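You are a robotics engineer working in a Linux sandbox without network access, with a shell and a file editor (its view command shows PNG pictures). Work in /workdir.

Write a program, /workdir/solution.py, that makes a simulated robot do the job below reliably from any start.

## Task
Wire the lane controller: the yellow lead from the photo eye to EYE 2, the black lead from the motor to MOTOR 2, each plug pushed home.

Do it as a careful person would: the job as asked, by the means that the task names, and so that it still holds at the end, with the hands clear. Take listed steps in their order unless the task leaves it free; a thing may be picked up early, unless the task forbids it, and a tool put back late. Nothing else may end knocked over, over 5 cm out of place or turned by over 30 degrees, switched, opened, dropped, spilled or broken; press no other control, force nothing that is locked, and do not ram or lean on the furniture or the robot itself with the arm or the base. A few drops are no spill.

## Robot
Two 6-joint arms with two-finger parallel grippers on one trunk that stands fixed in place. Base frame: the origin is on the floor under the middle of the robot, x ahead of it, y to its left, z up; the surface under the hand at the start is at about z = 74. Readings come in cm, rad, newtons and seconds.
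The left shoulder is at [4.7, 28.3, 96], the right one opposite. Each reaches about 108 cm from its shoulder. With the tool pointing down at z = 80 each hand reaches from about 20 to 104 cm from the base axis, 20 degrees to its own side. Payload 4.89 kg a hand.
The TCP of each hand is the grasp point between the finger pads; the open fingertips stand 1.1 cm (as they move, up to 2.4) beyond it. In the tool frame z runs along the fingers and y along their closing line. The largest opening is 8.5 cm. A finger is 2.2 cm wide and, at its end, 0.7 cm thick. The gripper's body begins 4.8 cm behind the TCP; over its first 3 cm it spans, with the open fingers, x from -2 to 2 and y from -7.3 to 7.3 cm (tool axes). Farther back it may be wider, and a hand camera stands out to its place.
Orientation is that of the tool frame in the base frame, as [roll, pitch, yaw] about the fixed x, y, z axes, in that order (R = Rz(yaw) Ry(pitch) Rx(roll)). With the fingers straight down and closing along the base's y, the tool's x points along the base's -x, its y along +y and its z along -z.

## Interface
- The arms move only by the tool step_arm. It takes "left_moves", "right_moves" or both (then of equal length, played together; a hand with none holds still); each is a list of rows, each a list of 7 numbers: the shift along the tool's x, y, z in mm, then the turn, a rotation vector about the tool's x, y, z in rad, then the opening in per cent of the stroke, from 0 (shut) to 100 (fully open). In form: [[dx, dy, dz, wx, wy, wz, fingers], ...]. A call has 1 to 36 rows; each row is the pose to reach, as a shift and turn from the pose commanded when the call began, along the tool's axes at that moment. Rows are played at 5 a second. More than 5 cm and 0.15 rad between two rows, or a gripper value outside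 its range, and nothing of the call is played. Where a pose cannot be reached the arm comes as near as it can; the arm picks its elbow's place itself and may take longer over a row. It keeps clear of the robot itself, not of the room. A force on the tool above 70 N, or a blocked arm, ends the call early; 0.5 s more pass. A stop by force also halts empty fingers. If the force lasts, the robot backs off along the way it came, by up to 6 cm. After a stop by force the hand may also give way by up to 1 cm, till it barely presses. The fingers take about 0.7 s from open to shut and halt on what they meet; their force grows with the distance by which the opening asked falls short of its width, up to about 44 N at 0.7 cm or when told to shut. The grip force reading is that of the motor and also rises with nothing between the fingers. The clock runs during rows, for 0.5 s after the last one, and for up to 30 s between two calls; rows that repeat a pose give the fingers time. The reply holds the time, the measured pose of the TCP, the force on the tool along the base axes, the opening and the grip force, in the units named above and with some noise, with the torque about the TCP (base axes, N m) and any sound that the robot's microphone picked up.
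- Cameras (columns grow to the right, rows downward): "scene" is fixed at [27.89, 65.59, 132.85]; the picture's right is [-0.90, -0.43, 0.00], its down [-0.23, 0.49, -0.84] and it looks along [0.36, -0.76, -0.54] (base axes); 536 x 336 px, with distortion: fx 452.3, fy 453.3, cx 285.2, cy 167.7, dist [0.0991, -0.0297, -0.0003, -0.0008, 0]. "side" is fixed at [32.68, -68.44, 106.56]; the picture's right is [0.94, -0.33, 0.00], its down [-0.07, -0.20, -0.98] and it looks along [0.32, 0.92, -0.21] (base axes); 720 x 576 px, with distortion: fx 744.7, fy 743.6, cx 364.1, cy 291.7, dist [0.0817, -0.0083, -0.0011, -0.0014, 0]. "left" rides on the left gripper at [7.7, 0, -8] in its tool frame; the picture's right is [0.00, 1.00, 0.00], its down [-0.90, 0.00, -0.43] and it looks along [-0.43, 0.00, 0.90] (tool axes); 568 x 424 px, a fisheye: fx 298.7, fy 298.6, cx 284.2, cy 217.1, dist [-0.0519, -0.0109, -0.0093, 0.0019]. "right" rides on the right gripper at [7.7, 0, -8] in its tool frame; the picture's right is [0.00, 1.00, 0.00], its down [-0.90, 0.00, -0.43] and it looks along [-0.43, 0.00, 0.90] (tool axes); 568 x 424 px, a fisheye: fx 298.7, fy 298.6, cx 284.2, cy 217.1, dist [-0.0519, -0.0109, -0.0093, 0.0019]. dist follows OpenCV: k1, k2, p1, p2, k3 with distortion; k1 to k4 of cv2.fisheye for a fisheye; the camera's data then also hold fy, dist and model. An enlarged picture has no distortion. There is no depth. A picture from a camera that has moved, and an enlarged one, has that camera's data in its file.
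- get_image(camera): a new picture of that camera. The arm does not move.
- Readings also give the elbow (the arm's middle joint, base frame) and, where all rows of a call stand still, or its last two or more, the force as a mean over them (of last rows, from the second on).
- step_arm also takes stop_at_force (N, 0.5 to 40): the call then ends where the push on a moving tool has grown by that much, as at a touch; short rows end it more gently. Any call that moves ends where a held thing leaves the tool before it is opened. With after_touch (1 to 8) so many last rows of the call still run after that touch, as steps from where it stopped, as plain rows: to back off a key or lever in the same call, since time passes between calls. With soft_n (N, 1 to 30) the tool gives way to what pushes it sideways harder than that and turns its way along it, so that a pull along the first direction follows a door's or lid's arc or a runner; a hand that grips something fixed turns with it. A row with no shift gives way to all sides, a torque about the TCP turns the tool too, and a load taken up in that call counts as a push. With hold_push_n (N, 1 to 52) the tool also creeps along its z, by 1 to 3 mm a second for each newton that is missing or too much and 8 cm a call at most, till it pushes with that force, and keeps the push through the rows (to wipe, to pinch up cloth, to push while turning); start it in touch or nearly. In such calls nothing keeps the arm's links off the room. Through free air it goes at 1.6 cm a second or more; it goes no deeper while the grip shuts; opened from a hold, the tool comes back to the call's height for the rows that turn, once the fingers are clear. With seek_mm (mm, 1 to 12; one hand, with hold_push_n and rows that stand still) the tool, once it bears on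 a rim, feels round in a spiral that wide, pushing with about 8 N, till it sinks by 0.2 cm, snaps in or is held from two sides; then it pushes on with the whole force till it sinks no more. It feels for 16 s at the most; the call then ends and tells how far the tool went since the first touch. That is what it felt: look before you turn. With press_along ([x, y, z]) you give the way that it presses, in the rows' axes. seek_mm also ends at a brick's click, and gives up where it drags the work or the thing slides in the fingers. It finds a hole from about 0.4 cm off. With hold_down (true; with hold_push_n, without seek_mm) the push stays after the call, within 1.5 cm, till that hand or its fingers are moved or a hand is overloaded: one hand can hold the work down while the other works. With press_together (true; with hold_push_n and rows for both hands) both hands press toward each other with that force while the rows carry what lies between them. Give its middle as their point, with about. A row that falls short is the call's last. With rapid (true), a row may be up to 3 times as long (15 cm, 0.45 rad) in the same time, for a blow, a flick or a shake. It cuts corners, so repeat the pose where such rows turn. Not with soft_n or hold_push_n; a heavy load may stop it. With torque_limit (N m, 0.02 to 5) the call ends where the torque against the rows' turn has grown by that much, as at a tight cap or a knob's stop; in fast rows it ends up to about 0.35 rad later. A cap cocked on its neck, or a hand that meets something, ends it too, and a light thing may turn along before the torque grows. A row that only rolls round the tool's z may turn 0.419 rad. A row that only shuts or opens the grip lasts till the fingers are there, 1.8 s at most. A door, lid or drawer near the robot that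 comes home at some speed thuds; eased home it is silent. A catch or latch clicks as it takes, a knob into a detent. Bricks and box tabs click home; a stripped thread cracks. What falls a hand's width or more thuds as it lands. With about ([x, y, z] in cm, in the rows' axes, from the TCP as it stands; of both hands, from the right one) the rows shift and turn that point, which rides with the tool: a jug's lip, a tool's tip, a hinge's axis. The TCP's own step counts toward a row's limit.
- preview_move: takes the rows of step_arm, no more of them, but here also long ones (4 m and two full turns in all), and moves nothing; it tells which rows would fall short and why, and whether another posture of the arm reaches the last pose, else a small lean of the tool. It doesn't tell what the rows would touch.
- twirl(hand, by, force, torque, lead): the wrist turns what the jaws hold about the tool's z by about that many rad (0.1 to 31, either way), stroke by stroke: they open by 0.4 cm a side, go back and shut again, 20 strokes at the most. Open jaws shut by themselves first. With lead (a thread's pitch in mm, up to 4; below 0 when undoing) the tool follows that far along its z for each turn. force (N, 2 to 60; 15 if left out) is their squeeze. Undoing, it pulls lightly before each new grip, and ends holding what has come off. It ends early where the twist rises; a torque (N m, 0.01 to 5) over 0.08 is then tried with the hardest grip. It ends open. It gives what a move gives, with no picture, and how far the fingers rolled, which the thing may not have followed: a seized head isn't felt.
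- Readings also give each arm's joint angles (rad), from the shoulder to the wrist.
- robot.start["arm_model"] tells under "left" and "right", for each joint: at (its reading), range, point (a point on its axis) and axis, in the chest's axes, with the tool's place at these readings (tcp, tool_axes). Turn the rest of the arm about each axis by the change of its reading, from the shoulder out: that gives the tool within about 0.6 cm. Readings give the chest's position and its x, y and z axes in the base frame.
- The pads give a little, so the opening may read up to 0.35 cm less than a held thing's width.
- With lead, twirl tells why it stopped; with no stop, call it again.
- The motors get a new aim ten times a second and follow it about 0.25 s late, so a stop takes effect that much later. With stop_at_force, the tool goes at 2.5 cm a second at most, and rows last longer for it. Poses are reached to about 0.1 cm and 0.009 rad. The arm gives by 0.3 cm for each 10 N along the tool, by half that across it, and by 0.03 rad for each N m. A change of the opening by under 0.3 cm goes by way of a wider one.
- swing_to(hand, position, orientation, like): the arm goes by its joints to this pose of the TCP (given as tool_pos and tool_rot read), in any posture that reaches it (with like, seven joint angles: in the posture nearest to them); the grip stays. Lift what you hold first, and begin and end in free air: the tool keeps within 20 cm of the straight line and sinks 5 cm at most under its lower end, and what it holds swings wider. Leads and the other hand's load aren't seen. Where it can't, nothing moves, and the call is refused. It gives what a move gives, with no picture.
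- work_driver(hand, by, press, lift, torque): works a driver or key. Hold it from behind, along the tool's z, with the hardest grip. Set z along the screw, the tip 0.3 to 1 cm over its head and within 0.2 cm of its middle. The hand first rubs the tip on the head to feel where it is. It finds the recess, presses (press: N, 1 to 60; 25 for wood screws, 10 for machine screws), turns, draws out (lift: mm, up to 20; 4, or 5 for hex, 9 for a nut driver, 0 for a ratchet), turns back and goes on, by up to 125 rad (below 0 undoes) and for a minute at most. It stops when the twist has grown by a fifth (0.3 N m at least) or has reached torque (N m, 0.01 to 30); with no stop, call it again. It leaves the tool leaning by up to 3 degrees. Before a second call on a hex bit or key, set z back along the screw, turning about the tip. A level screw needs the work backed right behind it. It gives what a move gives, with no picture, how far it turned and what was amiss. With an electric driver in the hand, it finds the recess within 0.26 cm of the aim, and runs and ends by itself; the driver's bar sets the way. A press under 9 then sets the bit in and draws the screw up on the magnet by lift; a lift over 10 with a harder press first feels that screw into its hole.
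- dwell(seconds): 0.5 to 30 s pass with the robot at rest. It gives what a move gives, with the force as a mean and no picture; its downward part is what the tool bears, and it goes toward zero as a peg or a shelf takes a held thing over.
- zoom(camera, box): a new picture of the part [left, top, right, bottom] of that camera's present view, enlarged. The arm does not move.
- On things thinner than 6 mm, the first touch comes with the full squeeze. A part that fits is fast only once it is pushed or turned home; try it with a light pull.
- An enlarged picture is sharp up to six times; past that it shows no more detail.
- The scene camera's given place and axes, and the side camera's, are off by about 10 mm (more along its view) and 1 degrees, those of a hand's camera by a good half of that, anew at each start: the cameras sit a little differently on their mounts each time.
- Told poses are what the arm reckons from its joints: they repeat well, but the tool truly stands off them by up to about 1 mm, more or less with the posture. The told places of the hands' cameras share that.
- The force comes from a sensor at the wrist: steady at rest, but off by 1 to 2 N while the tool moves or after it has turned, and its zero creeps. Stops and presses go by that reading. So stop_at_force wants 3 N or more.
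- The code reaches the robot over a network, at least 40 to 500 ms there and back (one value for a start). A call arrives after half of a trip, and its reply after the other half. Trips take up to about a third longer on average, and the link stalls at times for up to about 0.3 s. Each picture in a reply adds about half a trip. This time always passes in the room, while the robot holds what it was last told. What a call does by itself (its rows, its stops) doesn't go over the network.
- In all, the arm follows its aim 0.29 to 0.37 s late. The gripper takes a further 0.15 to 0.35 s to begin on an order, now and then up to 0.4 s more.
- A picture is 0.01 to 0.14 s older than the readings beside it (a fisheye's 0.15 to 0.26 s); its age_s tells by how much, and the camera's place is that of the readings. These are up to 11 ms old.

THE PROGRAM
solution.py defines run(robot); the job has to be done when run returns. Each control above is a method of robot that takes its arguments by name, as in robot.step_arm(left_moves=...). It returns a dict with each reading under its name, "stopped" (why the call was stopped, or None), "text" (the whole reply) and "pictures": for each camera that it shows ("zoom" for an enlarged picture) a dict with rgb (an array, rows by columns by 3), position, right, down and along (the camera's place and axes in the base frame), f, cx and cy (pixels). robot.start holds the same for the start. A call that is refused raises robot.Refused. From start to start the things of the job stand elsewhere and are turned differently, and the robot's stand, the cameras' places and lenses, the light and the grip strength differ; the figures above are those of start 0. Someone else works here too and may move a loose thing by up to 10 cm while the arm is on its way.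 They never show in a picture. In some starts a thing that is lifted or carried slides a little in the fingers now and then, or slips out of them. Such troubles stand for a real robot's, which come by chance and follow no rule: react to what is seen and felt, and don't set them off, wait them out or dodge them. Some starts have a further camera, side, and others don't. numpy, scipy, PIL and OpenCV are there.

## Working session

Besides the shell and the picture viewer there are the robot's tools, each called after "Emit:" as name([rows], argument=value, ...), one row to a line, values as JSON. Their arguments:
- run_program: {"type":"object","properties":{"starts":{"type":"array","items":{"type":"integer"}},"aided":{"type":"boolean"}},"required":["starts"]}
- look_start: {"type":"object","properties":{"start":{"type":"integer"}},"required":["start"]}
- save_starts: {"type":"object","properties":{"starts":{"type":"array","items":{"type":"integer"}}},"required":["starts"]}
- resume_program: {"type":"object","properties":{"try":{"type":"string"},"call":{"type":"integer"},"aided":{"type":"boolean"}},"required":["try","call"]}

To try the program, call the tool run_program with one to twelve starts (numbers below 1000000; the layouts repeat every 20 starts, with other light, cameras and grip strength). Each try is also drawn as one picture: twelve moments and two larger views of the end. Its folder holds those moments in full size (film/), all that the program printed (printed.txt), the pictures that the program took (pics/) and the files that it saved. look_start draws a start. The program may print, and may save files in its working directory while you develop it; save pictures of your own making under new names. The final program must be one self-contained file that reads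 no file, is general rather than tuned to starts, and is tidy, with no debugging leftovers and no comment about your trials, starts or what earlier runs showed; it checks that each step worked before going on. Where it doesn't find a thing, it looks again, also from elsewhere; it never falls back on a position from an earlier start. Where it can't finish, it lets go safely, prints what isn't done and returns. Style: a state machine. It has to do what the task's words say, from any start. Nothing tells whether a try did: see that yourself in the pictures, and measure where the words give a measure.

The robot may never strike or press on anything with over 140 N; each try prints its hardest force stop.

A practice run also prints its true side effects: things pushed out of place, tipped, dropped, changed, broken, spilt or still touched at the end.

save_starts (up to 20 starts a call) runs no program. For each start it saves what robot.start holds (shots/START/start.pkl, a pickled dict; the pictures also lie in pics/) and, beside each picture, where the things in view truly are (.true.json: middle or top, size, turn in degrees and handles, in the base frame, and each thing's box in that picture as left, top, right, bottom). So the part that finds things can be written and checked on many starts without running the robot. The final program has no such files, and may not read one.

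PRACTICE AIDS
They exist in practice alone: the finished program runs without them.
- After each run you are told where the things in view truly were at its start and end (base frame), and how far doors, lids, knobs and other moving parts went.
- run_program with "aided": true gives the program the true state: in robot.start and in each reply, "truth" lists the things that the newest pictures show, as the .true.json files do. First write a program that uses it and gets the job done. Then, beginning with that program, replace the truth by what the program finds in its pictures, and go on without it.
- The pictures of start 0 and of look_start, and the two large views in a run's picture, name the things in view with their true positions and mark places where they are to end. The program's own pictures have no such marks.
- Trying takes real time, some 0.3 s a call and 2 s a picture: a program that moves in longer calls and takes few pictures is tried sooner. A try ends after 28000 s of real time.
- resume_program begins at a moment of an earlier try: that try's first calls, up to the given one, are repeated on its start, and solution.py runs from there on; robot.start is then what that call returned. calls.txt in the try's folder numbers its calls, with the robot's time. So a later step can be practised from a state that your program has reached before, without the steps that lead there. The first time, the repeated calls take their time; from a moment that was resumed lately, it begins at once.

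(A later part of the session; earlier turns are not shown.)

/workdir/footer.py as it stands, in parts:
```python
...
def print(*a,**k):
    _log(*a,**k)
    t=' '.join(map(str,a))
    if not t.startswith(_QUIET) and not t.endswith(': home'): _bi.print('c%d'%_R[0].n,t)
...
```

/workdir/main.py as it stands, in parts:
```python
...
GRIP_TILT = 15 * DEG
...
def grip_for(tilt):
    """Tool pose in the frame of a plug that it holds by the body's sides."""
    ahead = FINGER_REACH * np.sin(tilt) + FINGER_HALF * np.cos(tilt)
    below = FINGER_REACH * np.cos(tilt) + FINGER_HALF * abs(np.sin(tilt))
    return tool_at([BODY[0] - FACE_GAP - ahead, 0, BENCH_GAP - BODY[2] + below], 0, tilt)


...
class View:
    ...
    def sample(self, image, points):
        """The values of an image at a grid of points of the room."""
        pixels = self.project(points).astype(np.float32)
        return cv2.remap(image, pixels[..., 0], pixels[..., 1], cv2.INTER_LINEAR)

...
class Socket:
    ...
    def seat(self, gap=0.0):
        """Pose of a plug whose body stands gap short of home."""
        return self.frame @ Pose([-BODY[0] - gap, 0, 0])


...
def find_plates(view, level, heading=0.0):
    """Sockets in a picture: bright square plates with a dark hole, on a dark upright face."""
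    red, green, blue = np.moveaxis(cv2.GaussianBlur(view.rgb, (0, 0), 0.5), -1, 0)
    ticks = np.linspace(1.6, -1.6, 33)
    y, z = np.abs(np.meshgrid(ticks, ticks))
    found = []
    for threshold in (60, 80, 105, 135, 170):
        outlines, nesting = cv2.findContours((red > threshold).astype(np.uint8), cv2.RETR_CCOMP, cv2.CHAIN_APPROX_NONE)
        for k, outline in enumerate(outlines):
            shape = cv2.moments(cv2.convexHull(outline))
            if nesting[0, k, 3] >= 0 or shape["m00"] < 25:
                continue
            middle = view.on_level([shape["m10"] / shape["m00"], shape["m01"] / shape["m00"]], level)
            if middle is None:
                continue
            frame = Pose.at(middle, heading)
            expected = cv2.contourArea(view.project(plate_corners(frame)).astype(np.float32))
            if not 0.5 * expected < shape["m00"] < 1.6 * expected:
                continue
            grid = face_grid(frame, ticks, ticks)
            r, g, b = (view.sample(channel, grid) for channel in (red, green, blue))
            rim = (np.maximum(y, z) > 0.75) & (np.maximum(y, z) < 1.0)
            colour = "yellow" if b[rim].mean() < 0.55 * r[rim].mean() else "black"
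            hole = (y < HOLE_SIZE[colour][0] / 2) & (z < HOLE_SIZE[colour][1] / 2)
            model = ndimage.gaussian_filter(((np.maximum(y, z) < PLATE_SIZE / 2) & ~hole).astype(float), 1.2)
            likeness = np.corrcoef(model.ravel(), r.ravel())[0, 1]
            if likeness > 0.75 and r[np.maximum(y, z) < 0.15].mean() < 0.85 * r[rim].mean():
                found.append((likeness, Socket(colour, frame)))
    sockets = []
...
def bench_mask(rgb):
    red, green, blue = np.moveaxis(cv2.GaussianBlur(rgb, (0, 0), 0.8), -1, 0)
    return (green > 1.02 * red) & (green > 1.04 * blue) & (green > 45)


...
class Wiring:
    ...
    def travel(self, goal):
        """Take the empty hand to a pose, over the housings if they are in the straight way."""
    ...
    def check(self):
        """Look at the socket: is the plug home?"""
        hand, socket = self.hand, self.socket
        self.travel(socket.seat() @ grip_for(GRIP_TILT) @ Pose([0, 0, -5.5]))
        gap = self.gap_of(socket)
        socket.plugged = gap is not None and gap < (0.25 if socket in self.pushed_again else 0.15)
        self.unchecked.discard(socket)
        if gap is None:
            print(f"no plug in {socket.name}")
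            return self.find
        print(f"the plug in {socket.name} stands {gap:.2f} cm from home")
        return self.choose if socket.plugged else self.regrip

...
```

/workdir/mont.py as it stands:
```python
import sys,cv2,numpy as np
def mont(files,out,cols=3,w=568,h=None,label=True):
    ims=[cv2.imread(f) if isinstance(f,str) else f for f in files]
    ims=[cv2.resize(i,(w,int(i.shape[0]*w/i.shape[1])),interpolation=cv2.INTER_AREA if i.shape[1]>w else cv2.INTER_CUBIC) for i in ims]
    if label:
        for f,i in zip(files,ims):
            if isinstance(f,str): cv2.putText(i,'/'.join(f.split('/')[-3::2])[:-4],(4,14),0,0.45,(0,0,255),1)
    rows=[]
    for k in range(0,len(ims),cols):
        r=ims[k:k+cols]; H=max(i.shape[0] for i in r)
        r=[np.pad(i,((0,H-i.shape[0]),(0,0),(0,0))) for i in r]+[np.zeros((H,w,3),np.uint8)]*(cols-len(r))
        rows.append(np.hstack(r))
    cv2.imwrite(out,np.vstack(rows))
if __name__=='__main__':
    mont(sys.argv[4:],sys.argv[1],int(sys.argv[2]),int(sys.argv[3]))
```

```bash
cd /workdir && awk 'length>120{print FILENAME": "FNR": "length}' main.py; python3 - <<'EOF'
import ast,re
src=open('main.py').read(); t=ast.parse(src)
names=[n.name for n in ast.walk(t) if isinstance(n,(ast.FunctionDef,ast.ClassDef))]
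for n in t.body:
    if isinstance(n,ast.Assign):
        for x in ast.walk(n.targets[0]):
            if isinstance(x,ast.Name): names.append(x.id)
    if isinstance(n,(ast.Import,ast.ImportFrom)): names+= [a.asname or a.name for a in n.names]
print('unused:',[n for n in names if len(re.findall(r'\b'+n+r'\b',src))<2 and not n.startswith('__')])
for f in ast.walk(t):
    if isinstance(f,ast.FunctionDef):
        st={x.id for x in ast.walk(f) if isinstance(x,ast.Name) and isinstance(x.ctx,ast.Store)}|{a.arg for a in f.args.args}
        ld={x.id for x in ast.walk(f) if isinstance(x,ast.Name) and isinstance(x.ctx,ast.Load)}
        if st-ld-{'_','self'}: print(f.name,st-ld-{'_','self'})
EOF
sed -n '/^class Wiring/,/def housings/p' main.py; sed -n '/def calibrate/,/def choose/p' main.py; sed -n '/def inspect/,$p' main.py
```

```text
unused: []
find_plates {'g'}
check {'hand'}
class Wiring:
    """The state machine: each state is a method that returns the next one."""

    NAMES = {"yellow": ("the photo eye", "EYE"), "black": ("the motor", "MOTOR")}
    MAX_ROUNDS = 12

    def __init__(self, robot):
        self.robot = robot
        self.hands = {"yellow": Hand(robot, "left"), "black": Hand(robot, "right")}
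        self.bench = BENCH_GUESS
        self.device, self.ports = {}, {}
        self.targets, self.abandoned, self.rounds = {}, [], {}
        self.colour, self.socket = "yellow", None
        self.overview, self.plug, self.haul = None, None, None
        self.held = None
        self.fumbles, self.misses = 0, 0
        self.unchecked, self.pushed_again = set(), set()

    @property
    def hand(self):
        return self.hands[self.colour]

    def run(self):
        state = self.survey
        while state:
            try:
                state = state()
            except (GiveUp, self.robot.Refused) as reason:
                print(f"gave up in {state.__name__}: {reason}")
                if state == self.finish:
                    state = self.report
                elif self.socket and self.socket not in self.abandoned:
                    state = self.recover
                else:
                    state = self.finish

    # ---- the room

    def housings(self):
    def calibrate(self, sightings, sockets):
        """Set the camera's trim and the sockets' frames, if at least two sightings of each agree."""
        while all(sum(seen is socket for seen, _, _ in sightings) >= 2 for socket in sockets):
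            trim, frames, misfit = adjust(sightings, sockets)
            if misfit.max() < 4:
                self.hand.trim = trim
                for socket, frame in zip(sockets, frames):
                    socket.frame = frame
                return True
            del sightings[np.argmax(misfit)]
        return False

    def measure(self):
        """See this lead's sockets from several sides, calibrate the camera and read the labels."""
        hand, device, ports = self.hand, self.device[self.colour], self.ports[self.colour]
        sockets, sightings = ports + [device], []
        for farther in (0, 2, 4):
            for group, heading, tilt, distance, aside in [
                    (ports, 0, 32, 20, 0), (ports, -40, 10, 24, 0), (ports, 40, 10, 24, 0),
                    (sockets, 0, 32, 23, 3), ([device], 0, 32, 23, 10), ([device], -30, 22, 24, 0)]:
                middle = Pose(np.mean([s.frame.p for s in group], axis=0), device.frame.R)
                heading = middle.heading + (heading * hand.sign + 3 * farther) * DEG
                self.travel(hand.facing(middle([0, aside * hand.sign, 0]), heading, tilt * DEG, distance + farther))
                for socket in group:
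                    sightings += self.sight(socket)
            if not self.calibrate(sightings, sockets):
                continue
            votes = [[read_digit(View(view.picture, camera_pose(view.picture) @ hand.trim), port.frame)
                      for s, view, _ in sightings if s is port] for port in ports]
            twos = [v.count(2) - v.count(1) for v in votes]
            if twos[0] != twos[1]:
                port = ports[int(np.argmax(twos))]
                device.name, port.name = self.NAMES[self.colour][0], self.NAMES[self.colour][1] + " 2"
                self.targets[self.colour] = [device, port]
                for socket in (device, port):
                    print(f"socket of {socket.name} at {socket.frame.p.round(2)}, "
                          f"heading {socket.frame.heading / DEG:.1f} deg")
                return self.choose
        raise GiveUp(f"the sockets for the {self.colour} lead could not be measured and read")

    def choose(self):
    def inspect(self):
        """Look again at each plug that a later step may have loosened."""
        for colour in sorted(self.targets, key=lambda colour: colour != self.colour):
            for socket in self.targets[colour]:
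                if socket in self.unchecked:
                    self.use(colour)
                    self.socket = socket
                    return self.check
        return self.finish

    def recover(self):
        """Leave the socket in hand undone and go on with the others."""
        self.abandoned.append(self.socket)
        if self.held:
            self.set_down()
        return self.choose

    def finish(self):
        """Let go and take both hands clear."""
        if self.held:
            self.let_go()
        for hand in self.hands.values():
            self.park(hand)
        return self.report

    def report(self):
        for colour, (device, port) in self.NAMES.items():
            done = [s.name for s in self.targets.get(colour, []) if s.plugged]
            for name in (device, port + " 2"):
                print(f"{colour} plug in {name}: " + ("home" if name in done else "NOT DONE"))


def run(robot):
    Wiring(robot).run()
```

View /workdir/runs/015_start3011/film.png

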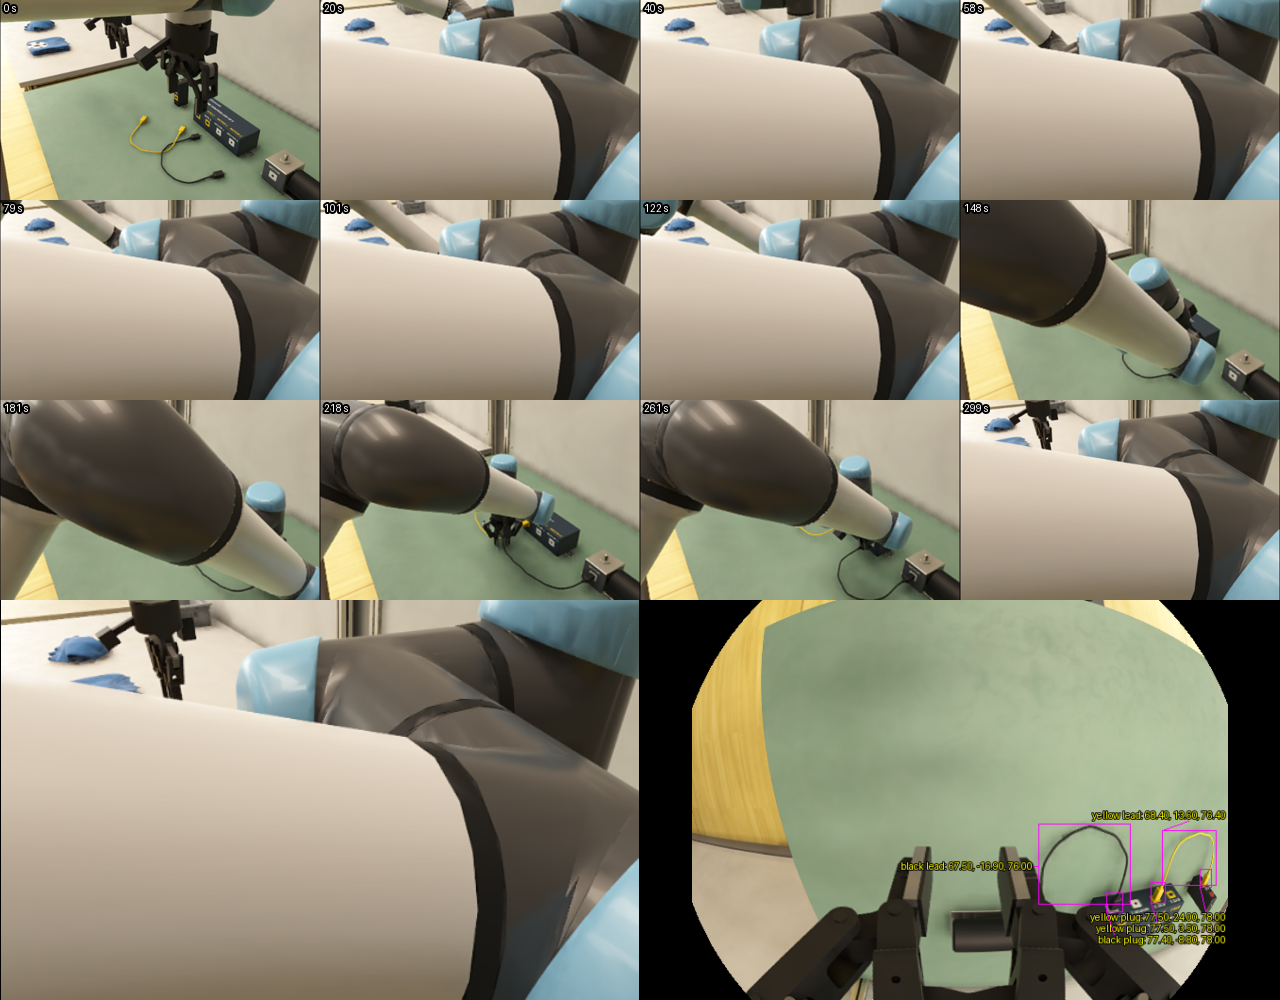

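```bash
cd /workdir && python3 - <<'EOF'
s=open('main.py').read()
def rep(a,b):
    global s
    assert s.count(a)==1,(s.count(a),a)
    s=s.replace(a,b)
rep("r, g, b = (view.sample(channel, grid) for channel in (red, green, blue))","r, b = view.sample(red, grid), view.sample(blue, grid)")
rep("""    red, green, blue = np.moveaxis(cv2.GaussianBlur(view.rgb, (0, 0), 0.5), -1, 0)
""","""    red, _, blue = np.moveaxis(cv2.GaussianBlur(view.rgb, (0, 0), 0.5), -1, 0)
""")
rep("""        hand, socket = self.hand, self.socket
        self.travel(socket.seat() @ grip_for(GRIP_TILT)""","""        socket = self.socket
        self.travel(socket.seat() @ grip_for(GRIP_TILT)""")
open('main.py','w').write(s)
EOF
cp main.py main_v5.py; cp main.py solution.py; python3 -c "import solution"; grep -n "open(\|truth\|pickle\|imwrite" solution.py
```

```text
(no output)
```

Emit:
run_program(starts=[4000,4001,4002,4003,4004,4005,4006,4007,4008,4009,4010,4011], aided=false)

```text
start 4000: the program ran to its end; ended at 232 s after 135 calls; force stops 0; side effects: none; picture: runs/016_start4000/film.png
truly, at the start (base frame, cm): yellow lead middle [50.9, 19.0, 74.3]; yellow plug middle [63.5, 21.1, 74.8], turned -119.0 degrees; yellow plug middle [55.6, 7.1, 74.8], turned -119.0 degrees; black lead middle [57.8, -9.1, 74.3]; black plug middle [67.7, -18.1, 74.8], turned -90.0 degrees; black plug middle [67.7, -0.1, 74.8], turned -90.0 degrees
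truly, at the end (base frame, cm): yellow lead middle [63.4, 18.7, 76.5]; yellow plug middle [72.5, 29.0, 78.0], turned -90.0 degrees; yellow plug middle [72.5, 8.5, 78.0], turned -90.0 degrees; black lead middle [62.5, -11.9, 76.0]; black plug middle [72.4, -20.0, 78.0], turned -90.0 degrees; black plug middle [72.4, -3.8, 78.0], turned -90.0 degrees
socket of the photo eye at [74.06 29.08 77.89], heading -0.1 deg
socket of EYE 2 at [74.04  8.6  77.89], heading -0.1 deg
yellow plug for the photo eye at [63.46 21.16 74.65], heading -29 deg
pushed with 26 N to 0.04 cm from home, and it snapped in
the plug in the photo eye stands 0.07 cm from home
yellow plug for EYE 2 at [56.05  7.46 74.66], heading -57 deg
pushed with 24 N to -0.02 cm from home, and it snapped in
the plug in EYE 2 stands -0.02 cm from home
socket of the motor at [ 74.03 -20.    77.94], heading -0.2 deg
socket of MOTOR 2 at [74.07 -3.8  77.91], heading -0.1 deg
black plug for the motor at [ 67.79 -18.06  74.7 ], heading -0 deg
pushed with 25 N to -0.08 cm from home, and it snapped in
the plug in the motor stands -0.11 cm from home
black plug for MOTOR 2 at [67.87 -0.15 74.7 ], heading 6 deg
pushed with 24 N to -0.08 cm from home, and it snapped in
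the plug in MOTOR 2 stands -0.17 cm from home
the plug in the motor stands -0.12 cm from home
the plug in the photo eye stands 0.03 cm from home
the plug in EYE 2 stands -0.01 cm from home
yellow plug in the photo eye: home
yellow plug in EYE 2: home
black plug in the motor: home
black plug in MOTOR 2: home

start 4001: the program ran to its end; ended at 212 s after 135 calls; force stops 0; side effects: none; picture: runs/016_start4001/film.png
truly, at the start (base frame, cm): yellow lead middle [56.3, 14.0, 74.3]; yellow plug middle [63.9, 24.3, 74.8], turned -75.0 degrees; yellow plug middle [68.0, 8.8, 74.8], turned -75.0 degrees; black lead middle [55.5, -10.3, 74.3]; black plug middle [68.5, -13.3, 74.8], turned -61.0 degrees; black plug middle [59.9, 2.4, 74.8], turned -61.0 degrees
truly, at the end (base frame, cm): yellow lead middle [63.4, 18.7, 76.4]; yellow plug middle [72.6, 29.0, 78.0], turned -90.0 degrees; yellow plug middle [72.6, 8.5, 78.0], turned -90.0 degrees; black lead middle [62.5, -11.9, 76.0]; black plug middle [72.4, -20.0, 78.0], turned -90.0 degrees; black plug middle [72.4, -3.8, 78.0], turned -90.0 degrees
socket of the photo eye at [73.95 28.91 78.13], heading -0.0 deg
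socket of EYE 2 at [73.92  8.42 78.13], heading -0.0 deg
yellow plug for the photo eye at [63.85 24.22 74.93], heading 14 deg
pushed with 24 N to -0.02 cm from home, and it snapped in
the plug in the photo eye stands 0.03 cm from home
yellow plug for EYE 2 at [67.92  9.34 74.92], heading -17 deg
pushed with 22 N to -0.06 cm from home, and it snapped in
the plug in EYE 2 stands -0.00 cm from home
socket of the motor at [ 73.95 -20.1   77.87], heading 0.1 deg
socket of MOTOR 2 at [73.92 -3.93 77.9 ], heading -0.0 deg
black plug for the motor at [ 68.54 -13.32  74.63], heading 29 deg
pushed with 23 N to -0.12 cm from home, and it snapped in
the plug in the motor stands -0.10 cm from home
black plug for MOTOR 2 at [59.96  2.33 74.69], heading 37 deg
pushed with 24 N to -0.15 cm from home, and it snapped in
the plug in MOTOR 2 stands -0.06 cm from home
the plug in the motor stands -0.06 cm from home
the plug in the photo eye stands -0.00 cm from home
the plug in EYE 2 stands -0.04 cm from home
yellow plug in the photo eye: home
yellow plug in EYE 2: home
black plug in the motor: home
black plug in MOTOR 2: home

start 4002: the program ran to its end; ended at 274 s after 146 calls; force stops 0; side effects: none; picture: runs/016_start4002/film.png
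truly, at the start (base frame, cm): yellow lead middle [62.4, 13.3, 74.3]; yellow plug middle [74.1, 18.3, 74.8], turned -106.0 degrees; yellow plug middle [69.8, 2.9, 74.8], turned -106.0 degrees; black lead middle [72.3, -13.9, 74.3]; black plug middle [85.1, -18.1, 74.8], turned -66.0 degrees; black plug middle [77.8, -1.6, 74.8], turned -66.0 degrees
truly, at the end (base frame, cm): yellow lead middle [73.4, 13.7, 76.5]; yellow plug middle [82.5, 24.0, 78.0], turned -90.0 degrees; yellow plug middle [82.5, 3.5, 78.0], turned -90.0 degrees; black lead middle [72.5, -16.9, 76.0]; black plug middle [82.4, -25.0, 78.0], turned -90.0 degrees; black plug middle [82.4, -8.8, 78.0], turned -90.0 degrees
socket of the photo eye at [84.08 24.04 78.28], heading 0.1 deg
socket of EYE 2 at [84.04  3.53 78.33], heading 0.1 deg
yellow plug for the photo eye at [74.18 18.35 75.04], heading -16 deg
pushed with 24 N to -0.03 cm from home, and it snapped in
the plug in the photo eye stands -0.02 cm from home
yellow plug for EYE 2 at [70.12  3.21 75.09], heading -40 deg
pushed with 23 N to -0.09 cm from home, and it snapped in
the plug in EYE 2 stands -0.01 cm from home
socket of the motor at [ 83.97 -24.88  77.82], heading 0.1 deg
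socket of MOTOR 2 at [83.95 -8.7  77.82], heading 0.1 deg
black plug for the motor at [ 85.19 -17.93  74.6 ], heading 24 deg
drawing the black lead into the open
black plug for the motor at [ 73.13 -24.44  74.58], heading 19 deg
pushed with 28 N to -0.02 cm from home, and it snapped in
the plug in the motor stands -0.03 cm from home
black plug for MOTOR 2 at [73.96 -7.03 74.6 ], heading 9 deg
pushed with 25 N to -0.04 cm from home, and it snapped in
the plug in MOTOR 2 stands -0.07 cm from home
the plug in the motor stands -0.02 cm from home
the plug in the photo eye stands -0.04 cm from home
the plug in EYE 2 stands -0.03 cm from home
yellow plug in the photo eye: home
yellow plug in EYE 2: home
black plug in the motor: home
black plug in MOTOR 2: home

start 4003: the program ran to its end; ended at 249 s after 135 calls; force stops 0; side effects: none; picture: runs/016_start4003/film.png
truly, at the start (base frame, cm): yellow lead middle [55.7, 14.9, 74.3]; yellow plug middle [65.6, 23.0, 74.8], turned -90.0 degrees; yellow plug middle [65.7, 7.0, 74.8], turned -90.0 degrees; black lead middle [63.4, -11.5, 74.3]; black plug middle [75.0, -18.1, 74.8], turned -77.0 degrees; black plug middle [71.0, -0.5, 74.8], turned -77.0 degrees
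truly, at the end (base frame, cm): yellow lead middle [73.4, 23.7, 76.5]; yellow plug middle [82.5, 34.0, 78.0], turned -90.0 degrees; yellow plug middle [82.5, 13.5, 78.0], turned -90.0 degrees; black lead middle [72.5, -6.9, 76.0]; black plug middle [82.4, -15.0, 78.0], turned -90.0 degrees; black plug middle [82.4, 1.2, 78.0], turned -90.0 degrees
socket of the photo eye at [84.16 33.88 77.99], heading -0.2 deg
socket of EYE 2 at [84.09 13.38 77.98], heading -0.2 deg
yellow plug for the photo eye at [65.68 22.89 74.75], heading 0 deg
pushed with 28 N to 0.01 cm from home, and it snapped in
the plug in the photo eye stands 0.03 cm from home
yellow plug for EYE 2 at [66.45  8.99 74.74], heading -71 deg
pushed with 24 N to -0.03 cm from home, and it snapped in
the plug in EYE 2 stands -0.01 cm from home
socket of the motor at [ 84.01 -14.98  77.93], heading -0.3 deg
socket of MOTOR 2 at [84.08  1.24 77.89], heading -0.1 deg
black plug for the motor at [ 75.25 -18.09  74.71], heading 13 deg
pushed with 26 N to -0.05 cm from home, and it snapped in
the plug in the motor stands -0.05 cm from home
black plug for MOTOR 2 at [71.22 -0.22 74.69], heading 2 deg
pushed with 25 N to 0.00 cm from home, and it snapped in
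the plug in MOTOR 2 stands -0.00 cm from home
the plug in the motor stands -0.17 cm from home
the plug in the photo eye stands 0.04 cm from home
the plug in EYE 2 stands -0.02 cm from home
yellow plug in the photo eye: home
yellow plug in EYE 2: home
black plug in the motor: home
black plug in MOTOR 2: home

start 4004: the program ran to its end; ended at 206 s after 135 calls; force stops 0; side effects: none; picture: runs/016_start4004/film.png
truly, at the start (base frame, cm): yellow lead middle [52.3, 24.7, 74.3]; yellow plug middle [63.0, 31.6, 74.8], turned -96.0 degrees; yellow plug middle [61.3, 15.7, 74.8], turned -96.0 degrees; black lead middle [57.0, -5.1, 74.3]; black plug middle [70.2, -7.8, 74.8], turned -59.0 degrees; black plug middle [61.0, 7.7, 74.8], turned -59.0 degrees
truly, at the end (base frame, cm): yellow lead middle [63.4, 23.7, 76.5]; yellow plug middle [72.5, 34.0, 78.0], turned -90.0 degrees; yellow plug middle [72.5, 13.5, 78.0], turned -90.0 degrees; black lead middle [62.5, -6.9, 76.0]; black plug middle [72.4, -15.0, 78.0], turned -90.0 degrees; black plug middle [72.4, 1.2, 78.0], turned -90.0 degrees
socket of the photo eye at [73.88 34.01 78.21], heading 0.1 deg
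socket of EYE 2 at [73.91 13.49 78.15], heading 0.0 deg
yellow plug for the photo eye at [62.94 31.61 74.99], heading -6 deg
pushed with 26 N to -0.00 cm from home, and it snapped in
the plug in the photo eye stands -0.02 cm from home
yellow plug for EYE 2 at [61.46 15.9  74.95], heading -25 deg
pushed with 24 N to 0.01 cm from home, and it snapped in
the plug in EYE 2 stands -0.03 cm from home
socket of the motor at [ 73.89 -14.99  77.86], heading 0.2 deg
socket of MOTOR 2 at [73.84  1.18 77.88], heading 0.0 deg
black plug for the motor at [70.12 -7.69 74.63], heading 31 deg
pushed with 24 N to -0.09 cm from home, and it snapped in
the plug in the motor stands -0.10 cm from home
black plug for MOTOR 2 at [60.98  7.73 74.66], heading 35 deg
pushed with 27 N to -0.09 cm from home, and it snapped in
the plug in MOTOR 2 stands -0.13 cm from home
the plug in the motor stands -0.09 cm from home
the plug in the photo eye stands 0.00 cm from home
the plug in EYE 2 stands -0.01 cm from home
yellow plug in the photo eye: home
yellow plug in EYE 2: home
black plug in the motor: home
black plug in MOTOR 2: home

start 4005: the program ran to its end; ended at 195 s after 135 calls; force stops 0; side effects: none; picture: runs/016_start4005/film.png
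truly, at the start (base frame, cm): yellow lead middle [58.8, 9.2, 74.3]; yellow plug middle [68.0, 18.1, 74.8], turned -85.0 degrees; yellow plug middle [69.4, 2.1, 74.8], turned -85.0 degrees; black lead middle [62.6, -18.3, 74.3]; black plug middle [73.7, -25.7, 74.8], turned -82.0 degrees; black plug middle [71.2, -7.9, 74.8], turned -82.0 degrees
truly, at the end (base frame, cm): yellow lead middle [68.4, 8.7, 76.5]; yellow plug middle [77.5, 19.0, 78.0], turned -90.0 degrees; yellow plug middle [77.5, -1.5, 78.0], turned -90.0 degrees; black lead middle [67.5, -21.9, 76.0]; black plug middle [77.4, -30.0, 78.0], turned -90.0 degrees; black plug middle [77.4, -13.8, 78.0], turned -90.0 degrees
socket of the photo eye at [78.96 19.03 78.09], heading 0.1 deg
socket of EYE 2 at [78.93 -1.47 78.15], heading 0.2 deg
yellow plug for the photo eye at [67.79 18.09 74.87], heading 5 deg
pushed with 24 N to -0.06 cm from home, and it snapped in
the plug in the photo eye stands -0.06 cm from home
yellow plug for EYE 2 at [69.35  2.35 74.91], heading -10 deg
pushed with 24 N to -0.08 cm from home, and it snapped in
the plug in EYE 2 stands -0.03 cm from home
socket of the motor at [ 78.95 -29.95  77.93], heading -0.0 deg
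socket of MOTOR 2 at [ 78.94 -13.72  77.94], heading -0.1 deg
black plug for the motor at [ 73.64 -25.7   74.69], heading 8 deg
pushed with 26 N to -0.14 cm from home, and it snapped in
the plug in the motor stands -0.10 cm from home
black plug for MOTOR 2 at [71.16 -8.05 74.72], heading 17 deg
pushed with 27 N to -0.13 cm from home, and it snapped in
the plug in MOTOR 2 stands -0.08 cm from home
the plug in the motor stands -0.06 cm from home
the plug in the photo eye stands -0.01 cm from home
the plug in EYE 2 stands -0.04 cm from home
yellow plug in the photo eye: home
yellow plug in EYE 2: home
black plug in the motor: home
black plug in MOTOR 2: home

start 4006: the program ran to its end; ended at 198 s after 135 calls; force stops 0; side effects: none; picture: runs/016_start4006/film.png
truly, at the start (base frame, cm): yellow lead middle [57.7, 15.5, 74.3]; yellow plug middle [68.4, 22.4, 74.8], turned -96.0 degrees; yellow plug middle [66.7, 6.5, 74.8], turned -96.0 degrees; black lead middle [52.2, -9.3, 74.3]; black plug middle [64.8, -13.7, 74.8], turned -67.0 degrees; black plug middle [57.9, 2.9, 74.8], turned -67.0 degrees
truly, at the end (base frame, cm): yellow lead middle [63.4, 18.8, 76.5]; yellow plug middle [72.5, 29.0, 78.0], turned -90.0 degrees; yellow plug middle [72.5, 8.5, 78.0], turned -90.0 degrees; black lead middle [62.5, -11.9, 76.0]; black plug middle [72.4, -20.0, 78.0], turned -90.0 degrees; black plug middle [72.4, -3.8, 78.0], turned -90.0 degrees
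socket of the photo eye at [73.97 28.92 78.16], heading 0.1 deg
socket of EYE 2 at [74.01  8.44 78.17], heading 0.1 deg
yellow plug for the photo eye at [68.33 22.39 74.94], heading -6 deg
pushed with 27 N to -0.13 cm from home, and it snapped in
the plug in the photo eye stands -0.04 cm from home
yellow plug for EYE 2 at [66.74  6.96 74.94], heading -27 deg
pushed with 26 N to -0.06 cm from home, and it snapped in
the plug in EYE 2 stands -0.02 cm from home
socket of the motor at [ 74.07 -20.09  77.86], heading -0.2 deg
socket of MOTOR 2 at [74.05 -3.88 77.86], heading -0.2 deg
black plug for the motor at [ 65.   -13.77  74.62], heading 23 deg
pushed with 25 N to -0.01 cm from home, and it snapped in
the plug in the motor stands -0.05 cm from home
black plug for MOTOR 2 at [58.27  2.64 74.64], heading 43 deg
pushed with 26 N to 0.01 cm from home, and it snapped in
the plug in MOTOR 2 stands -0.09 cm from home
the plug in the motor stands -0.04 cm from home
the plug in the photo eye stands -0.10 cm from home
the plug in EYE 2 stands -0.04 cm from home
yellow plug in the photo eye: home
yellow plug in EYE 2: home
black plug in the motor: home
black plug in MOTOR 2: home

start 4007: the program ran to its end; ended at 634 s after 378 calls; force stops 0; side effects: none; picture: runs/016_start4007/film.png
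truly, at the start (base frame, cm): yellow lead middle [47.6, 0.0, 74.5]; yellow plug middle [57.3, 8.1, 74.8], turned -89.0 degrees; yellow plug middle [57.7, -7.9, 74.8], turned -89.0 degrees; black lead middle [52.2, -11.0, 74.3]; black plug middle [60.6, -21.4, 74.8], turned -99.0 degrees; black plug middle [63.4, -3.7, 74.8], turned -99.0 degrees
truly, at the end (base frame, cm): yellow lead middle [63.4, 8.7, 76.3]; yellow plug middle [72.5, 19.0, 77.9], turned -90.0 degrees; yellow plug middle [72.5, -1.5, 78.0], turned -90.0 degrees; black lead middle [52.2, -11.0, 74.3]; black plug middle [60.6, -21.4, 74.8], turned -99.0 degrees; black plug middle [63.4, -3.7, 74.8], turned -99.0 degrees
socket of the photo eye at [73.83 18.99 78.  ], heading -0.1 deg
socket of EYE 2 at [73.81 -1.5  78.01], heading -0.1 deg
yellow plug for the photo eye at [57.09  8.18 74.78], heading 1 deg
pushed with 25 N to 0.02 cm from home, and it snapped in
the plug in the photo eye stands 0.10 cm from home
yellow plug for EYE 2 at [57.64 -5.67 74.77], heading -63 deg
pushed with 24 N to -0.03 cm from home, and it snapped in
the plug in EYE 2 stands -0.02 cm from home
socket of the motor at [ 73.84 -29.93  77.93], heading -0.0 deg
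socket of MOTOR 2 at [ 73.87 -13.71  77.87], heading 0.1 deg
no loose end of the black lead in sight
no plug in the motor
no loose end of the black lead in sight
no plug in the motor
no loose end of the black lead in sight
no plug in the motor
no loose end of the black lead in sight
no plug in the motor
no loose end of the black lead in sight
no plug in the motor
no loose end of the black lead in sight
no plug in the motor
no loose end of the black lead in sight
no plug in the motor
no loose end of the black lead in sight
no plug in the motor
no loose end of the black lead in sight
no plug in the motor
no loose end of the black lead in sight
no plug in the motor
no loose end of the black lead in sight
no plug in the motor
no loose end of the black lead in sight
no plug in the motor
gave up in find: too many tries
no loose end of the black lead in sight
no plug in MOTOR 2
no loose end of the black lead in sight
no plug in MOTOR 2
no loose end of the black lead in sight
no plug in MOTOR 2
no loose end of the black lead in sight
no plug in MOTOR 2
no loose end of the black lead in sight
no plug in MOTOR 2
no loose end of the black lead in sight
no plug in MOTOR 2
no loose end of the black lead in sight
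no plug in MOTOR 2
no loose end of the black lead in sight
no plug in MOTOR 2
no loose end of the black lead in sight
no plug in MOTOR 2
no loose end of the black lead in sight
no plug in MOTOR 2
no loose end of the black lead in sight
no plug in MOTOR 2
no loose end of the black lead in sight
no plug in MOTOR 2
gave up in find: too many tries
the plug in the photo eye stands 0.08 cm from home
the plug in EYE 2 stands -0.05 cm from home
yellow plug in the photo eye: home
yellow plug in EYE 2: home
black plug in the motor: NOT DONE
black plug in MOTOR 2: NOT DONE

start 4008: the program ran to its end; ended at 297 s after 150 calls; force stops 0; side effects: none; picture: runs/016_start4008/film.png
truly, at the start (base frame, cm): yellow lead middle [64.1, 15.7, 74.3]; yellow plug middle [76.6, 18.2, 74.8], turned -118.0 degrees; yellow plug middle [69.1, 4.0, 74.8], turned -118.0 degrees; black lead middle [58.5, -23.0, 74.3]; black plug middle [71.8, -24.1, 74.8], turned -52.0 degrees; black plug middle [60.8, -9.8, 74.8], turned -52.0 degrees
truly, at the end (base frame, cm): yellow lead middle [68.4, 13.7, 76.4]; yellow plug middle [77.5, 24.0, 78.0], turned -90.0 degrees; yellow plug middle [77.5, 3.5, 78.0], turned -90.0 degrees; black lead middle [67.5, -16.9, 76.0]; black plug middle [77.4, -25.0, 78.0], turned -90.0 degrees; black plug middle [77.4, -8.8, 78.0], turned -90.0 degrees
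socket of the photo eye at [79.19 24.01 78.09], heading -0.0 deg
socket of EYE 2 at [79.18  3.51 78.11], heading -0.0 deg
yellow plug for the photo eye at [76.76 18.21 74.86], heading -27 deg
drawing the yellow lead into the open
yellow plug for the photo eye at [68.68 23.95 74.87], heading -7 deg
pushed with 22 N to -0.01 cm from home, and it snapped in
the plug in the photo eye stands -0.01 cm from home
yellow plug for EYE 2 at [69.29  4.15 74.87], heading -26 deg
pushed with 24 N to -0.02 cm from home, and it snapped in
the plug in EYE 2 stands 0.01 cm from home
socket of the motor at [ 79.11 -24.95  77.82], heading 0.0 deg
socket of MOTOR 2 at [79.11 -8.75 77.79], heading 0.0 deg
black plug for the motor at [ 72.08 -23.94  74.58], heading 38 deg
pushed with 25 N to -0.01 cm from home, and it snapped in
the plug in the motor stands -0.05 cm from home
black plug for MOTOR 2 at [61.03 -9.22 74.56], heading 29 deg
pushed with 26 N to 0.00 cm from home, and it snapped in
the plug in MOTOR 2 stands -0.08 cm from home
the plug in the motor stands 0.00 cm from home
the plug in the photo eye stands 0.01 cm from home
the plug in EYE 2 stands 0.03 cm from home
yellow plug in the photo eye: home
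yellow plug in EYE 2: home
black plug in the motor: home
black plug in MOTOR 2: home

start 4009: the program ran to its end; ended at 220 s after 135 calls; force stops 0; side effects: none; picture: runs/016_start4009/film.png
truly, at the start (base frame, cm): yellow lead middle [64.3, 7.5, 74.3]; yellow plug middle [70.4, 18.6, 74.8], turned -68.0 degrees; yellow plug middle [76.5, 3.8, 74.8], turned -68.0 degrees; black lead middle [62.5, -11.8, 74.3]; black plug middle [69.9, -23.0, 74.8], turned -105.0 degrees; black plug middle [74.4, -5.6, 74.8], turned -105.0 degrees
truly, at the end (base frame, cm): yellow lead middle [73.4, 18.7, 76.5]; yellow plug middle [82.5, 29.0, 78.0], turned -90.0 degrees; yellow plug middle [82.5, 8.5, 78.0], turned -90.0 degrees; black lead middle [72.5, -11.9, 76.0]; black plug middle [82.4, -20.0, 78.0], turned -90.0 degrees; black plug middle [82.4, -3.8, 78.0], turned -90.0 degrees
socket of the photo eye at [84.13 29.16 78.07], heading 0.1 deg
socket of EYE 2 at [84.12  8.67 78.09], heading 0.1 deg
yellow plug for the photo eye at [70.49 18.74 74.82], heading 22 deg
pushed with 24 N to -0.04 cm from home, and it snapped in
the plug in the photo eye stands 0.01 cm from home
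yellow plug for EYE 2 at [75.85  6.17 74.85], heading -35 deg
pushed with 26 N to -0.07 cm from home, and it snapped in
the plug in EYE 2 stands -0.01 cm from home
socket of the motor at [ 84.07 -19.92  77.96], heading -0.0 deg
socket of MOTOR 2 at [84.1  -3.73 77.96], heading -0.1 deg
black plug for the motor at [ 70.11 -22.92  74.73], heading -15 deg
pushed with 24 N to -0.08 cm from home, and it snapped in
the plug in the motor stands -0.18 cm from home
black plug for MOTOR 2 at [74.69 -5.49 74.73], heading -10 deg
pushed with 25 N to -0.10 cm from home, and it snapped in
the plug in MOTOR 2 stands -0.11 cm from home
the plug in the motor stands -0.17 cm from home
the plug in the photo eye stands -0.03 cm from home
the plug in EYE 2 stands -0.02 cm from home
yellow plug in the photo eye: home
yellow plug in EYE 2: home
black plug in the motor: home
black plug in MOTOR 2: home

start 4010: the program ran to its end; ended at 263 s after 138 calls; force stops 0; side effects: none; picture: runs/016_start4010/film.png
truly, at the start (base frame, cm): yellow lead middle [49.8, 14.4, 74.3]; yellow plug middle [57.6, 24.5, 74.8], turned -77.0 degrees; yellow plug middle [61.3, 8.9, 74.8], turned -77.0 degrees; black lead middle [55.4, -11.5, 74.3]; black plug middle [67.1, -18.0, 74.8], turned -77.0 degrees; black plug middle [63.1, -0.5, 74.8], turned -77.0 degrees
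truly, at the end (base frame, cm): yellow lead middle [63.4, 18.8, 76.1]; yellow plug middle [72.5, 29.0, 78.0], turned -90.0 degrees; yellow plug middle [72.4, 8.5, 77.9], turned -91.0 degrees; black lead middle [62.5, -11.9, 76.1]; black plug middle [72.4, -20.0, 78.0], turned -90.0 degrees; black plug middle [72.4, -3.8, 78.0], turned -90.0 degrees
socket of the photo eye at [73.9  28.98 78.08], heading -0.0 deg
socket of EYE 2 at [73.89  8.51 78.07], heading -0.1 deg
yellow plug for the photo eye at [57.49 24.48 74.84], heading 13 deg
pushed with 23 N to -0.07 cm from home, and it snapped in
the plug in the photo eye stands -0.00 cm from home
yellow plug for EYE 2 at [61.6   9.47 74.83], heading -32 deg
pushed with 25 N to 0.06 cm from home, and it snapped in
the plug in EYE 2 stands 0.13 cm from home
socket of the motor at [ 73.8  -20.05  77.82], heading -0.1 deg
socket of MOTOR 2 at [73.85 -3.88 77.8 ], heading -0.0 deg
black plug for the motor at [ 67.05 -18.08  74.57], heading 13 deg
pushed with 24 N to -0.13 cm from home, and it snapped in
the plug in the motor stands -0.04 cm from home
black plug for MOTOR 2 at [63.05 -0.55 74.58], heading 16 deg
pushed with 28 N to -0.11 cm from home, and it snapped in
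the plug in MOTOR 2 stands -0.02 cm from home
the plug in the motor stands -0.08 cm from home
the plug in the photo eye stands -0.03 cm from home
the plug in EYE 2 stands 0.14 cm from home
yellow plug in the photo eye: home
yellow plug in EYE 2: home
black plug in the motor: home
black plug in MOTOR 2: home

start 4011: the program ran to its end; ended at 228 s after 146 calls; force stops 0; side effects: none; picture: runs/016_start4011/film.png
truly, at the start (base frame, cm): yellow lead middle [58.7, 9.2, 74.4]; yellow plug middle [62.4, 21.4, 74.8], turned -55.0 degrees; yellow plug middle [71.3, 8.3, 74.9], turned -55.0 degrees; black lead middle [61.1, -3.6, 74.4]; black plug middle [68.5, -14.7, 74.8], turned -105.0 degrees; black plug middle [73.0, 2.6, 74.8], turned -104.0 degrees
truly, at the end (base frame, cm): yellow lead middle [68.4, 13.6, 76.4]; yellow plug middle [77.5, 24.0, 78.0], turned -90.0 degrees; yellow plug middle [77.5, 3.5, 78.0], turned -90.0 degrees; black lead middle [67.5, -16.9, 76.0]; black plug middle [77.4, -25.0, 78.0], turned -90.0 degrees; black plug middle [77.4, -8.8, 78.0], turned -90.0 degrees
socket of the photo eye at [79.04 23.89 78.04], heading 0.0 deg
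socket of EYE 2 at [79.03  3.35 78.03], heading -0.0 deg
yellow plug for the photo eye at [62.42 21.21 74.81], heading 34 deg
pushed with 23 N to -0.00 cm from home, and it snapped in
the plug in the photo eye stands 0.02 cm from home
yellow plug for EYE 2 at [73.14  7.48 74.8 ], heading 11 deg
pushed with 27 N to 0.02 cm from home, and it snapped in
the plug in EYE 2 stands 0.01 cm from home
socket of the motor at [ 78.99 -25.09  77.88], heading 0.1 deg
socket of MOTOR 2 at [79.01 -8.91 77.85], heading 0.0 deg
black plug for the motor at [ 68.58 -14.62  74.64], heading -27 deg
pushed with 25 N to -0.06 cm from home, and it snapped in
the plug in the motor stands -0.11 cm from home
black plug for MOTOR 2 at [69.59  7.06 74.64], heading 71 deg
drawing the black lead into the open
black plug for MOTOR 2 at [ 68.79 -10.11  74.62], heading 18 deg
pushed with 27 N to -0.02 cm from home, and it snapped in
the plug in MOTOR 2 stands -0.06 cm from home
the plug in the motor stands -0.09 cm from home
the plug in the photo eye stands 0.02 cm from home
the plug in EYE 2 stands 0.01 cm from home
yellow plug in the photo eye: home
yellow plug in EYE 2: home
black plug in the motor: home
black plug in MOTOR 2: home
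```

```bash
cd /workdir && ls runs/016_start4007/pics | grep png | sed -n 40,75p | tr '\n' ' '; echo; ls runs/016_start4010/pics | grep png | tr '\n' ' '; F=$(ls runs/016_start4007/pics/*_right.png | sed -n 3,6p); echo $F; python3 mont.py view/a.png 2 700 $F
```

```text
104_zoom.png 106_zoom.png 109_right.png 111_right.png 114_right.png 116_right.png 118_right.png 121_zoom.png 123_right.png 125_right.png 128_right.png 130_right.png 132_right.png 135_zoom.png 137_right.png 139_right.png 141_right.png 144_right.png 146_right.png 148_zoom.png 150_right.png 153_right.png 155_right.png 157_right.png 159_right.png 162_zoom.png 164_right.png 166_right.png 168_right.png 171_right.png 173_right.png 175_zoom.png 177_right.png 179_right.png 182_right.png 184_right.png 
000_left.png 000_right.png 000_scene.png 000_side.png 003_right.png 008_left.png 010_zoom.png 011_zoom.png 014_zoom.png 015_zoom.png 017_zoom.png 019_zoom.png 021_zoom.png 022_zoom.png 023_zoom.png 026_zoom.png 029_zoom.png 031_left.png 032_zoom.png 034_zoom.png 036_zoom.png 040_zoom.png 043_zoom.png 058_zoom.png 060_left.png 062_zoom.png 064_zoom.png 068_zoom.png 071_zoom.png 089_zoom.png 093_zoom.png 094_zoom.png 097_zoom.png 098_zoom.png 100_zoom.png 101_zoom.png 104_zoom.png 105_zoom.png 106_zoom.png 108_zoom.png 110_zoom.png 113_right.png 114_zoom.png 115_zoom.png 118_zoom.png 121_zoom.png 124_zoom.png 137_zoom.png 139_right.png 140_zoom.png 143_zoom.png 146_zoom.png 148_zoom.png 161_zoom.png 163_zoom.png 167_zoom.png 169_zoom.png runs/016_start4007/pics/109_right.png runs/016_start4007/pics/111_right.png runs/016_start4007/pics/114_right.png runs/016_start4007/pics/116_right.png
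```

View /workdir/view/a.png

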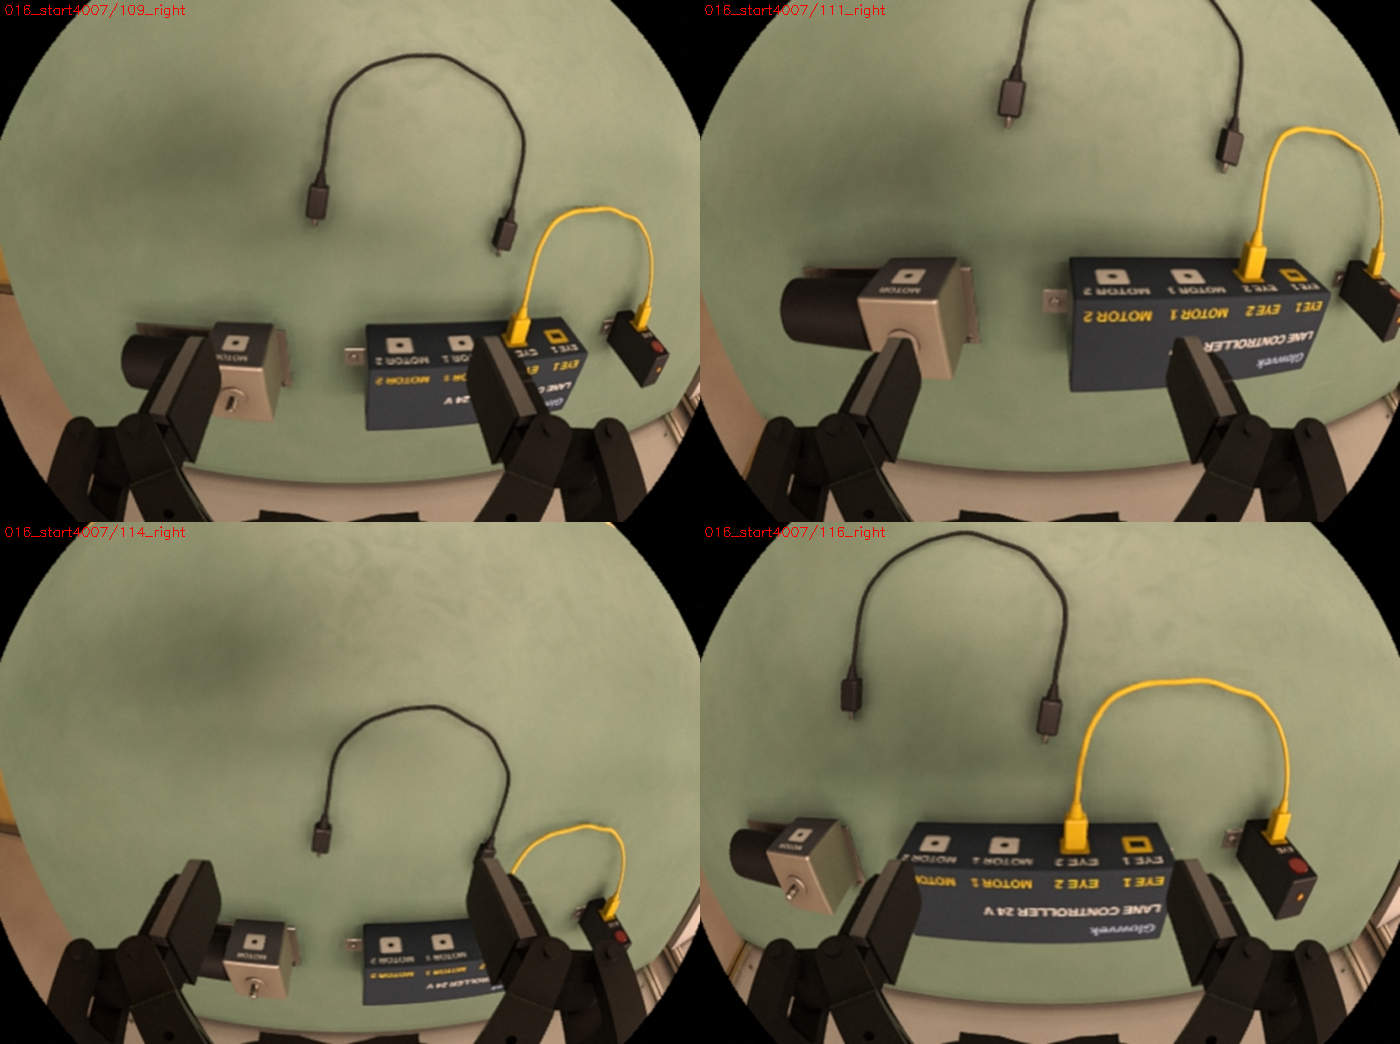

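```bash
cd /workdir && ls shots | tr '\n' ' '; cat > cast.py <<'EOF'
import glob,numpy as np,main as M
from PIL import Image
rows=[]
for f in sorted(glob.glob('runs/*/pics/000_[lr]*.png')+glob.glob('shots/*/pics/000_[lr]*.png')+glob.glob('shots/*/pics/[lr]*.png')):
    im=np.array(Image.open(f).convert('RGB')).astype(np.float32)
    c=im[60:230,180:390].reshape(-1,3); m=np.median(c,0)
    rows.append((m[1]/m[0],m[1]/m[2],m[1],M.bench_mask(im)[60:230,180:390].mean(),f))
rows=list({(round(r[0],2),round(r[1],2),r[2]):r for r in rows}.values())
rows.sort(); print(len(rows))
for r in rows[:8]+rows[-4:]: print('G/R %.3f G/B %.3f G %.0f mask %.2f %s'%r)
rows.sort(key=lambda r:r[1]); print()
for r in rows[:4]+rows[-4:]: print('G/R %.3f G/B %.3f G %.0f mask %.2f %s'%r)
rows.sort(key=lambda r:r[2]); print()
for r in rows[:4]+rows[-4:]: print('G/R %.3f G/B %.3f G %.0f mask %.2f %s'%r)
print(np.median([r[:3] for r in rows],0))
EOF
python3 cast.py
```

```text
0 1 10 11 12 13 14 15 16 17 18 19 2 3 4 5 6 7 8 9 102
G/R 0.986 G/B 1.311 G 139 mask 0.00 runs/016_start4007/pics/000_right.png
G/R 1.019 G/B 1.256 G 157 mask 0.32 runs/016_start4008/pics/000_right.png
G/R 1.058 G/B 1.213 G 182 mask 0.94 runs/012_start1008/pics/000_right.png
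G/R 1.068 G/B 1.248 G 156 mask 0.93 shots/12/pics/000_left.png
G/R 1.072 G/B 1.235 G 163 mask 0.98 runs/012_start1012/pics/000_right.png
G/R 1.075 G/B 1.255 G 172 mask 0.94 runs/012_start1017/pics/000_left.png
G/R 1.075 G/B 1.224 G 186 mask 0.96 runs/012_start1016/pics/000_left.png
G/R 1.075 G/B 1.189 G 157 mask 1.00 shots/4/pics/000_right.png
G/R 1.200 G/B 1.173 G 156 mask 0.93 shots/10/pics/000_right.png
G/R 1.204 G/B 1.157 G 177 mask 1.00 runs/016_start4002/pics/000_right.png
G/R 1.204 G/B 1.125 G 171 mask 0.97 runs/016_start4005/pics/000_left.png
G/R 1.236 G/B 1.143 G 152 mask 0.98 shots/15/pics/000_left.png

G/R 1.174 G/B 1.099 G 223 mask 1.00 runs/016_start4010/pics/000_right.png
G/R 1.200 G/B 1.125 G 126 mask 0.99 runs/014_start2015/pics/000_right.png
G/R 1.204 G/B 1.125 G 171 mask 0.97 runs/016_start4005/pics/000_left.png
G/R 1.138 G/B 1.131 G 181 mask 0.93 runs/016_start4010/pics/000_left.png
G/R 1.138 G/B 1.308 G 157 mask 0.99 runs/014_start2000/pics/000_right.png
G/R 0.986 G/B 1.311 G 139 mask 0.00 runs/016_start4007/pics/000_right.png
G/R 1.143 G/B 1.321 G 144 mask 0.96 runs/016_start4001/pics/000_left.png
G/R 1.106 G/B 1.331 G 157 mask 1.00 runs/016_start4001/pics/000_right.png

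G/R 1.151 G/B 1.196 G 122 mask 0.96 shots/1/pics/000_left.png
G/R 1.099 G/B 1.245 G 122 mask 0.94 runs/016_start4000/pics/000_left.png
G/R 1.098 G/B 1.242 G 123 mask 0.93 runs/016_start4007/pics/000_left.png
G/R 1.200 G/B 1.125 G 126 mask 0.99 runs/014_start2015/pics/000_right.png
G/R 1.142 G/B 1.211 G 201 mask 0.98 runs/016_start4002/pics/000_left.png
G/R 1.101 G/B 1.240 G 207 mask 1.00 runs/015_start3011/pics/000_right.png
G/R 1.097 G/B 1.230 G 214 mask 0.99 runs/012_start1014/pics/000_right.png
G/R 1.174 G/B 1.099 G 223 mask 1.00 runs/016_start4010/pics/000_right.png
[  1.12798     1.2166092 157.       ]
```

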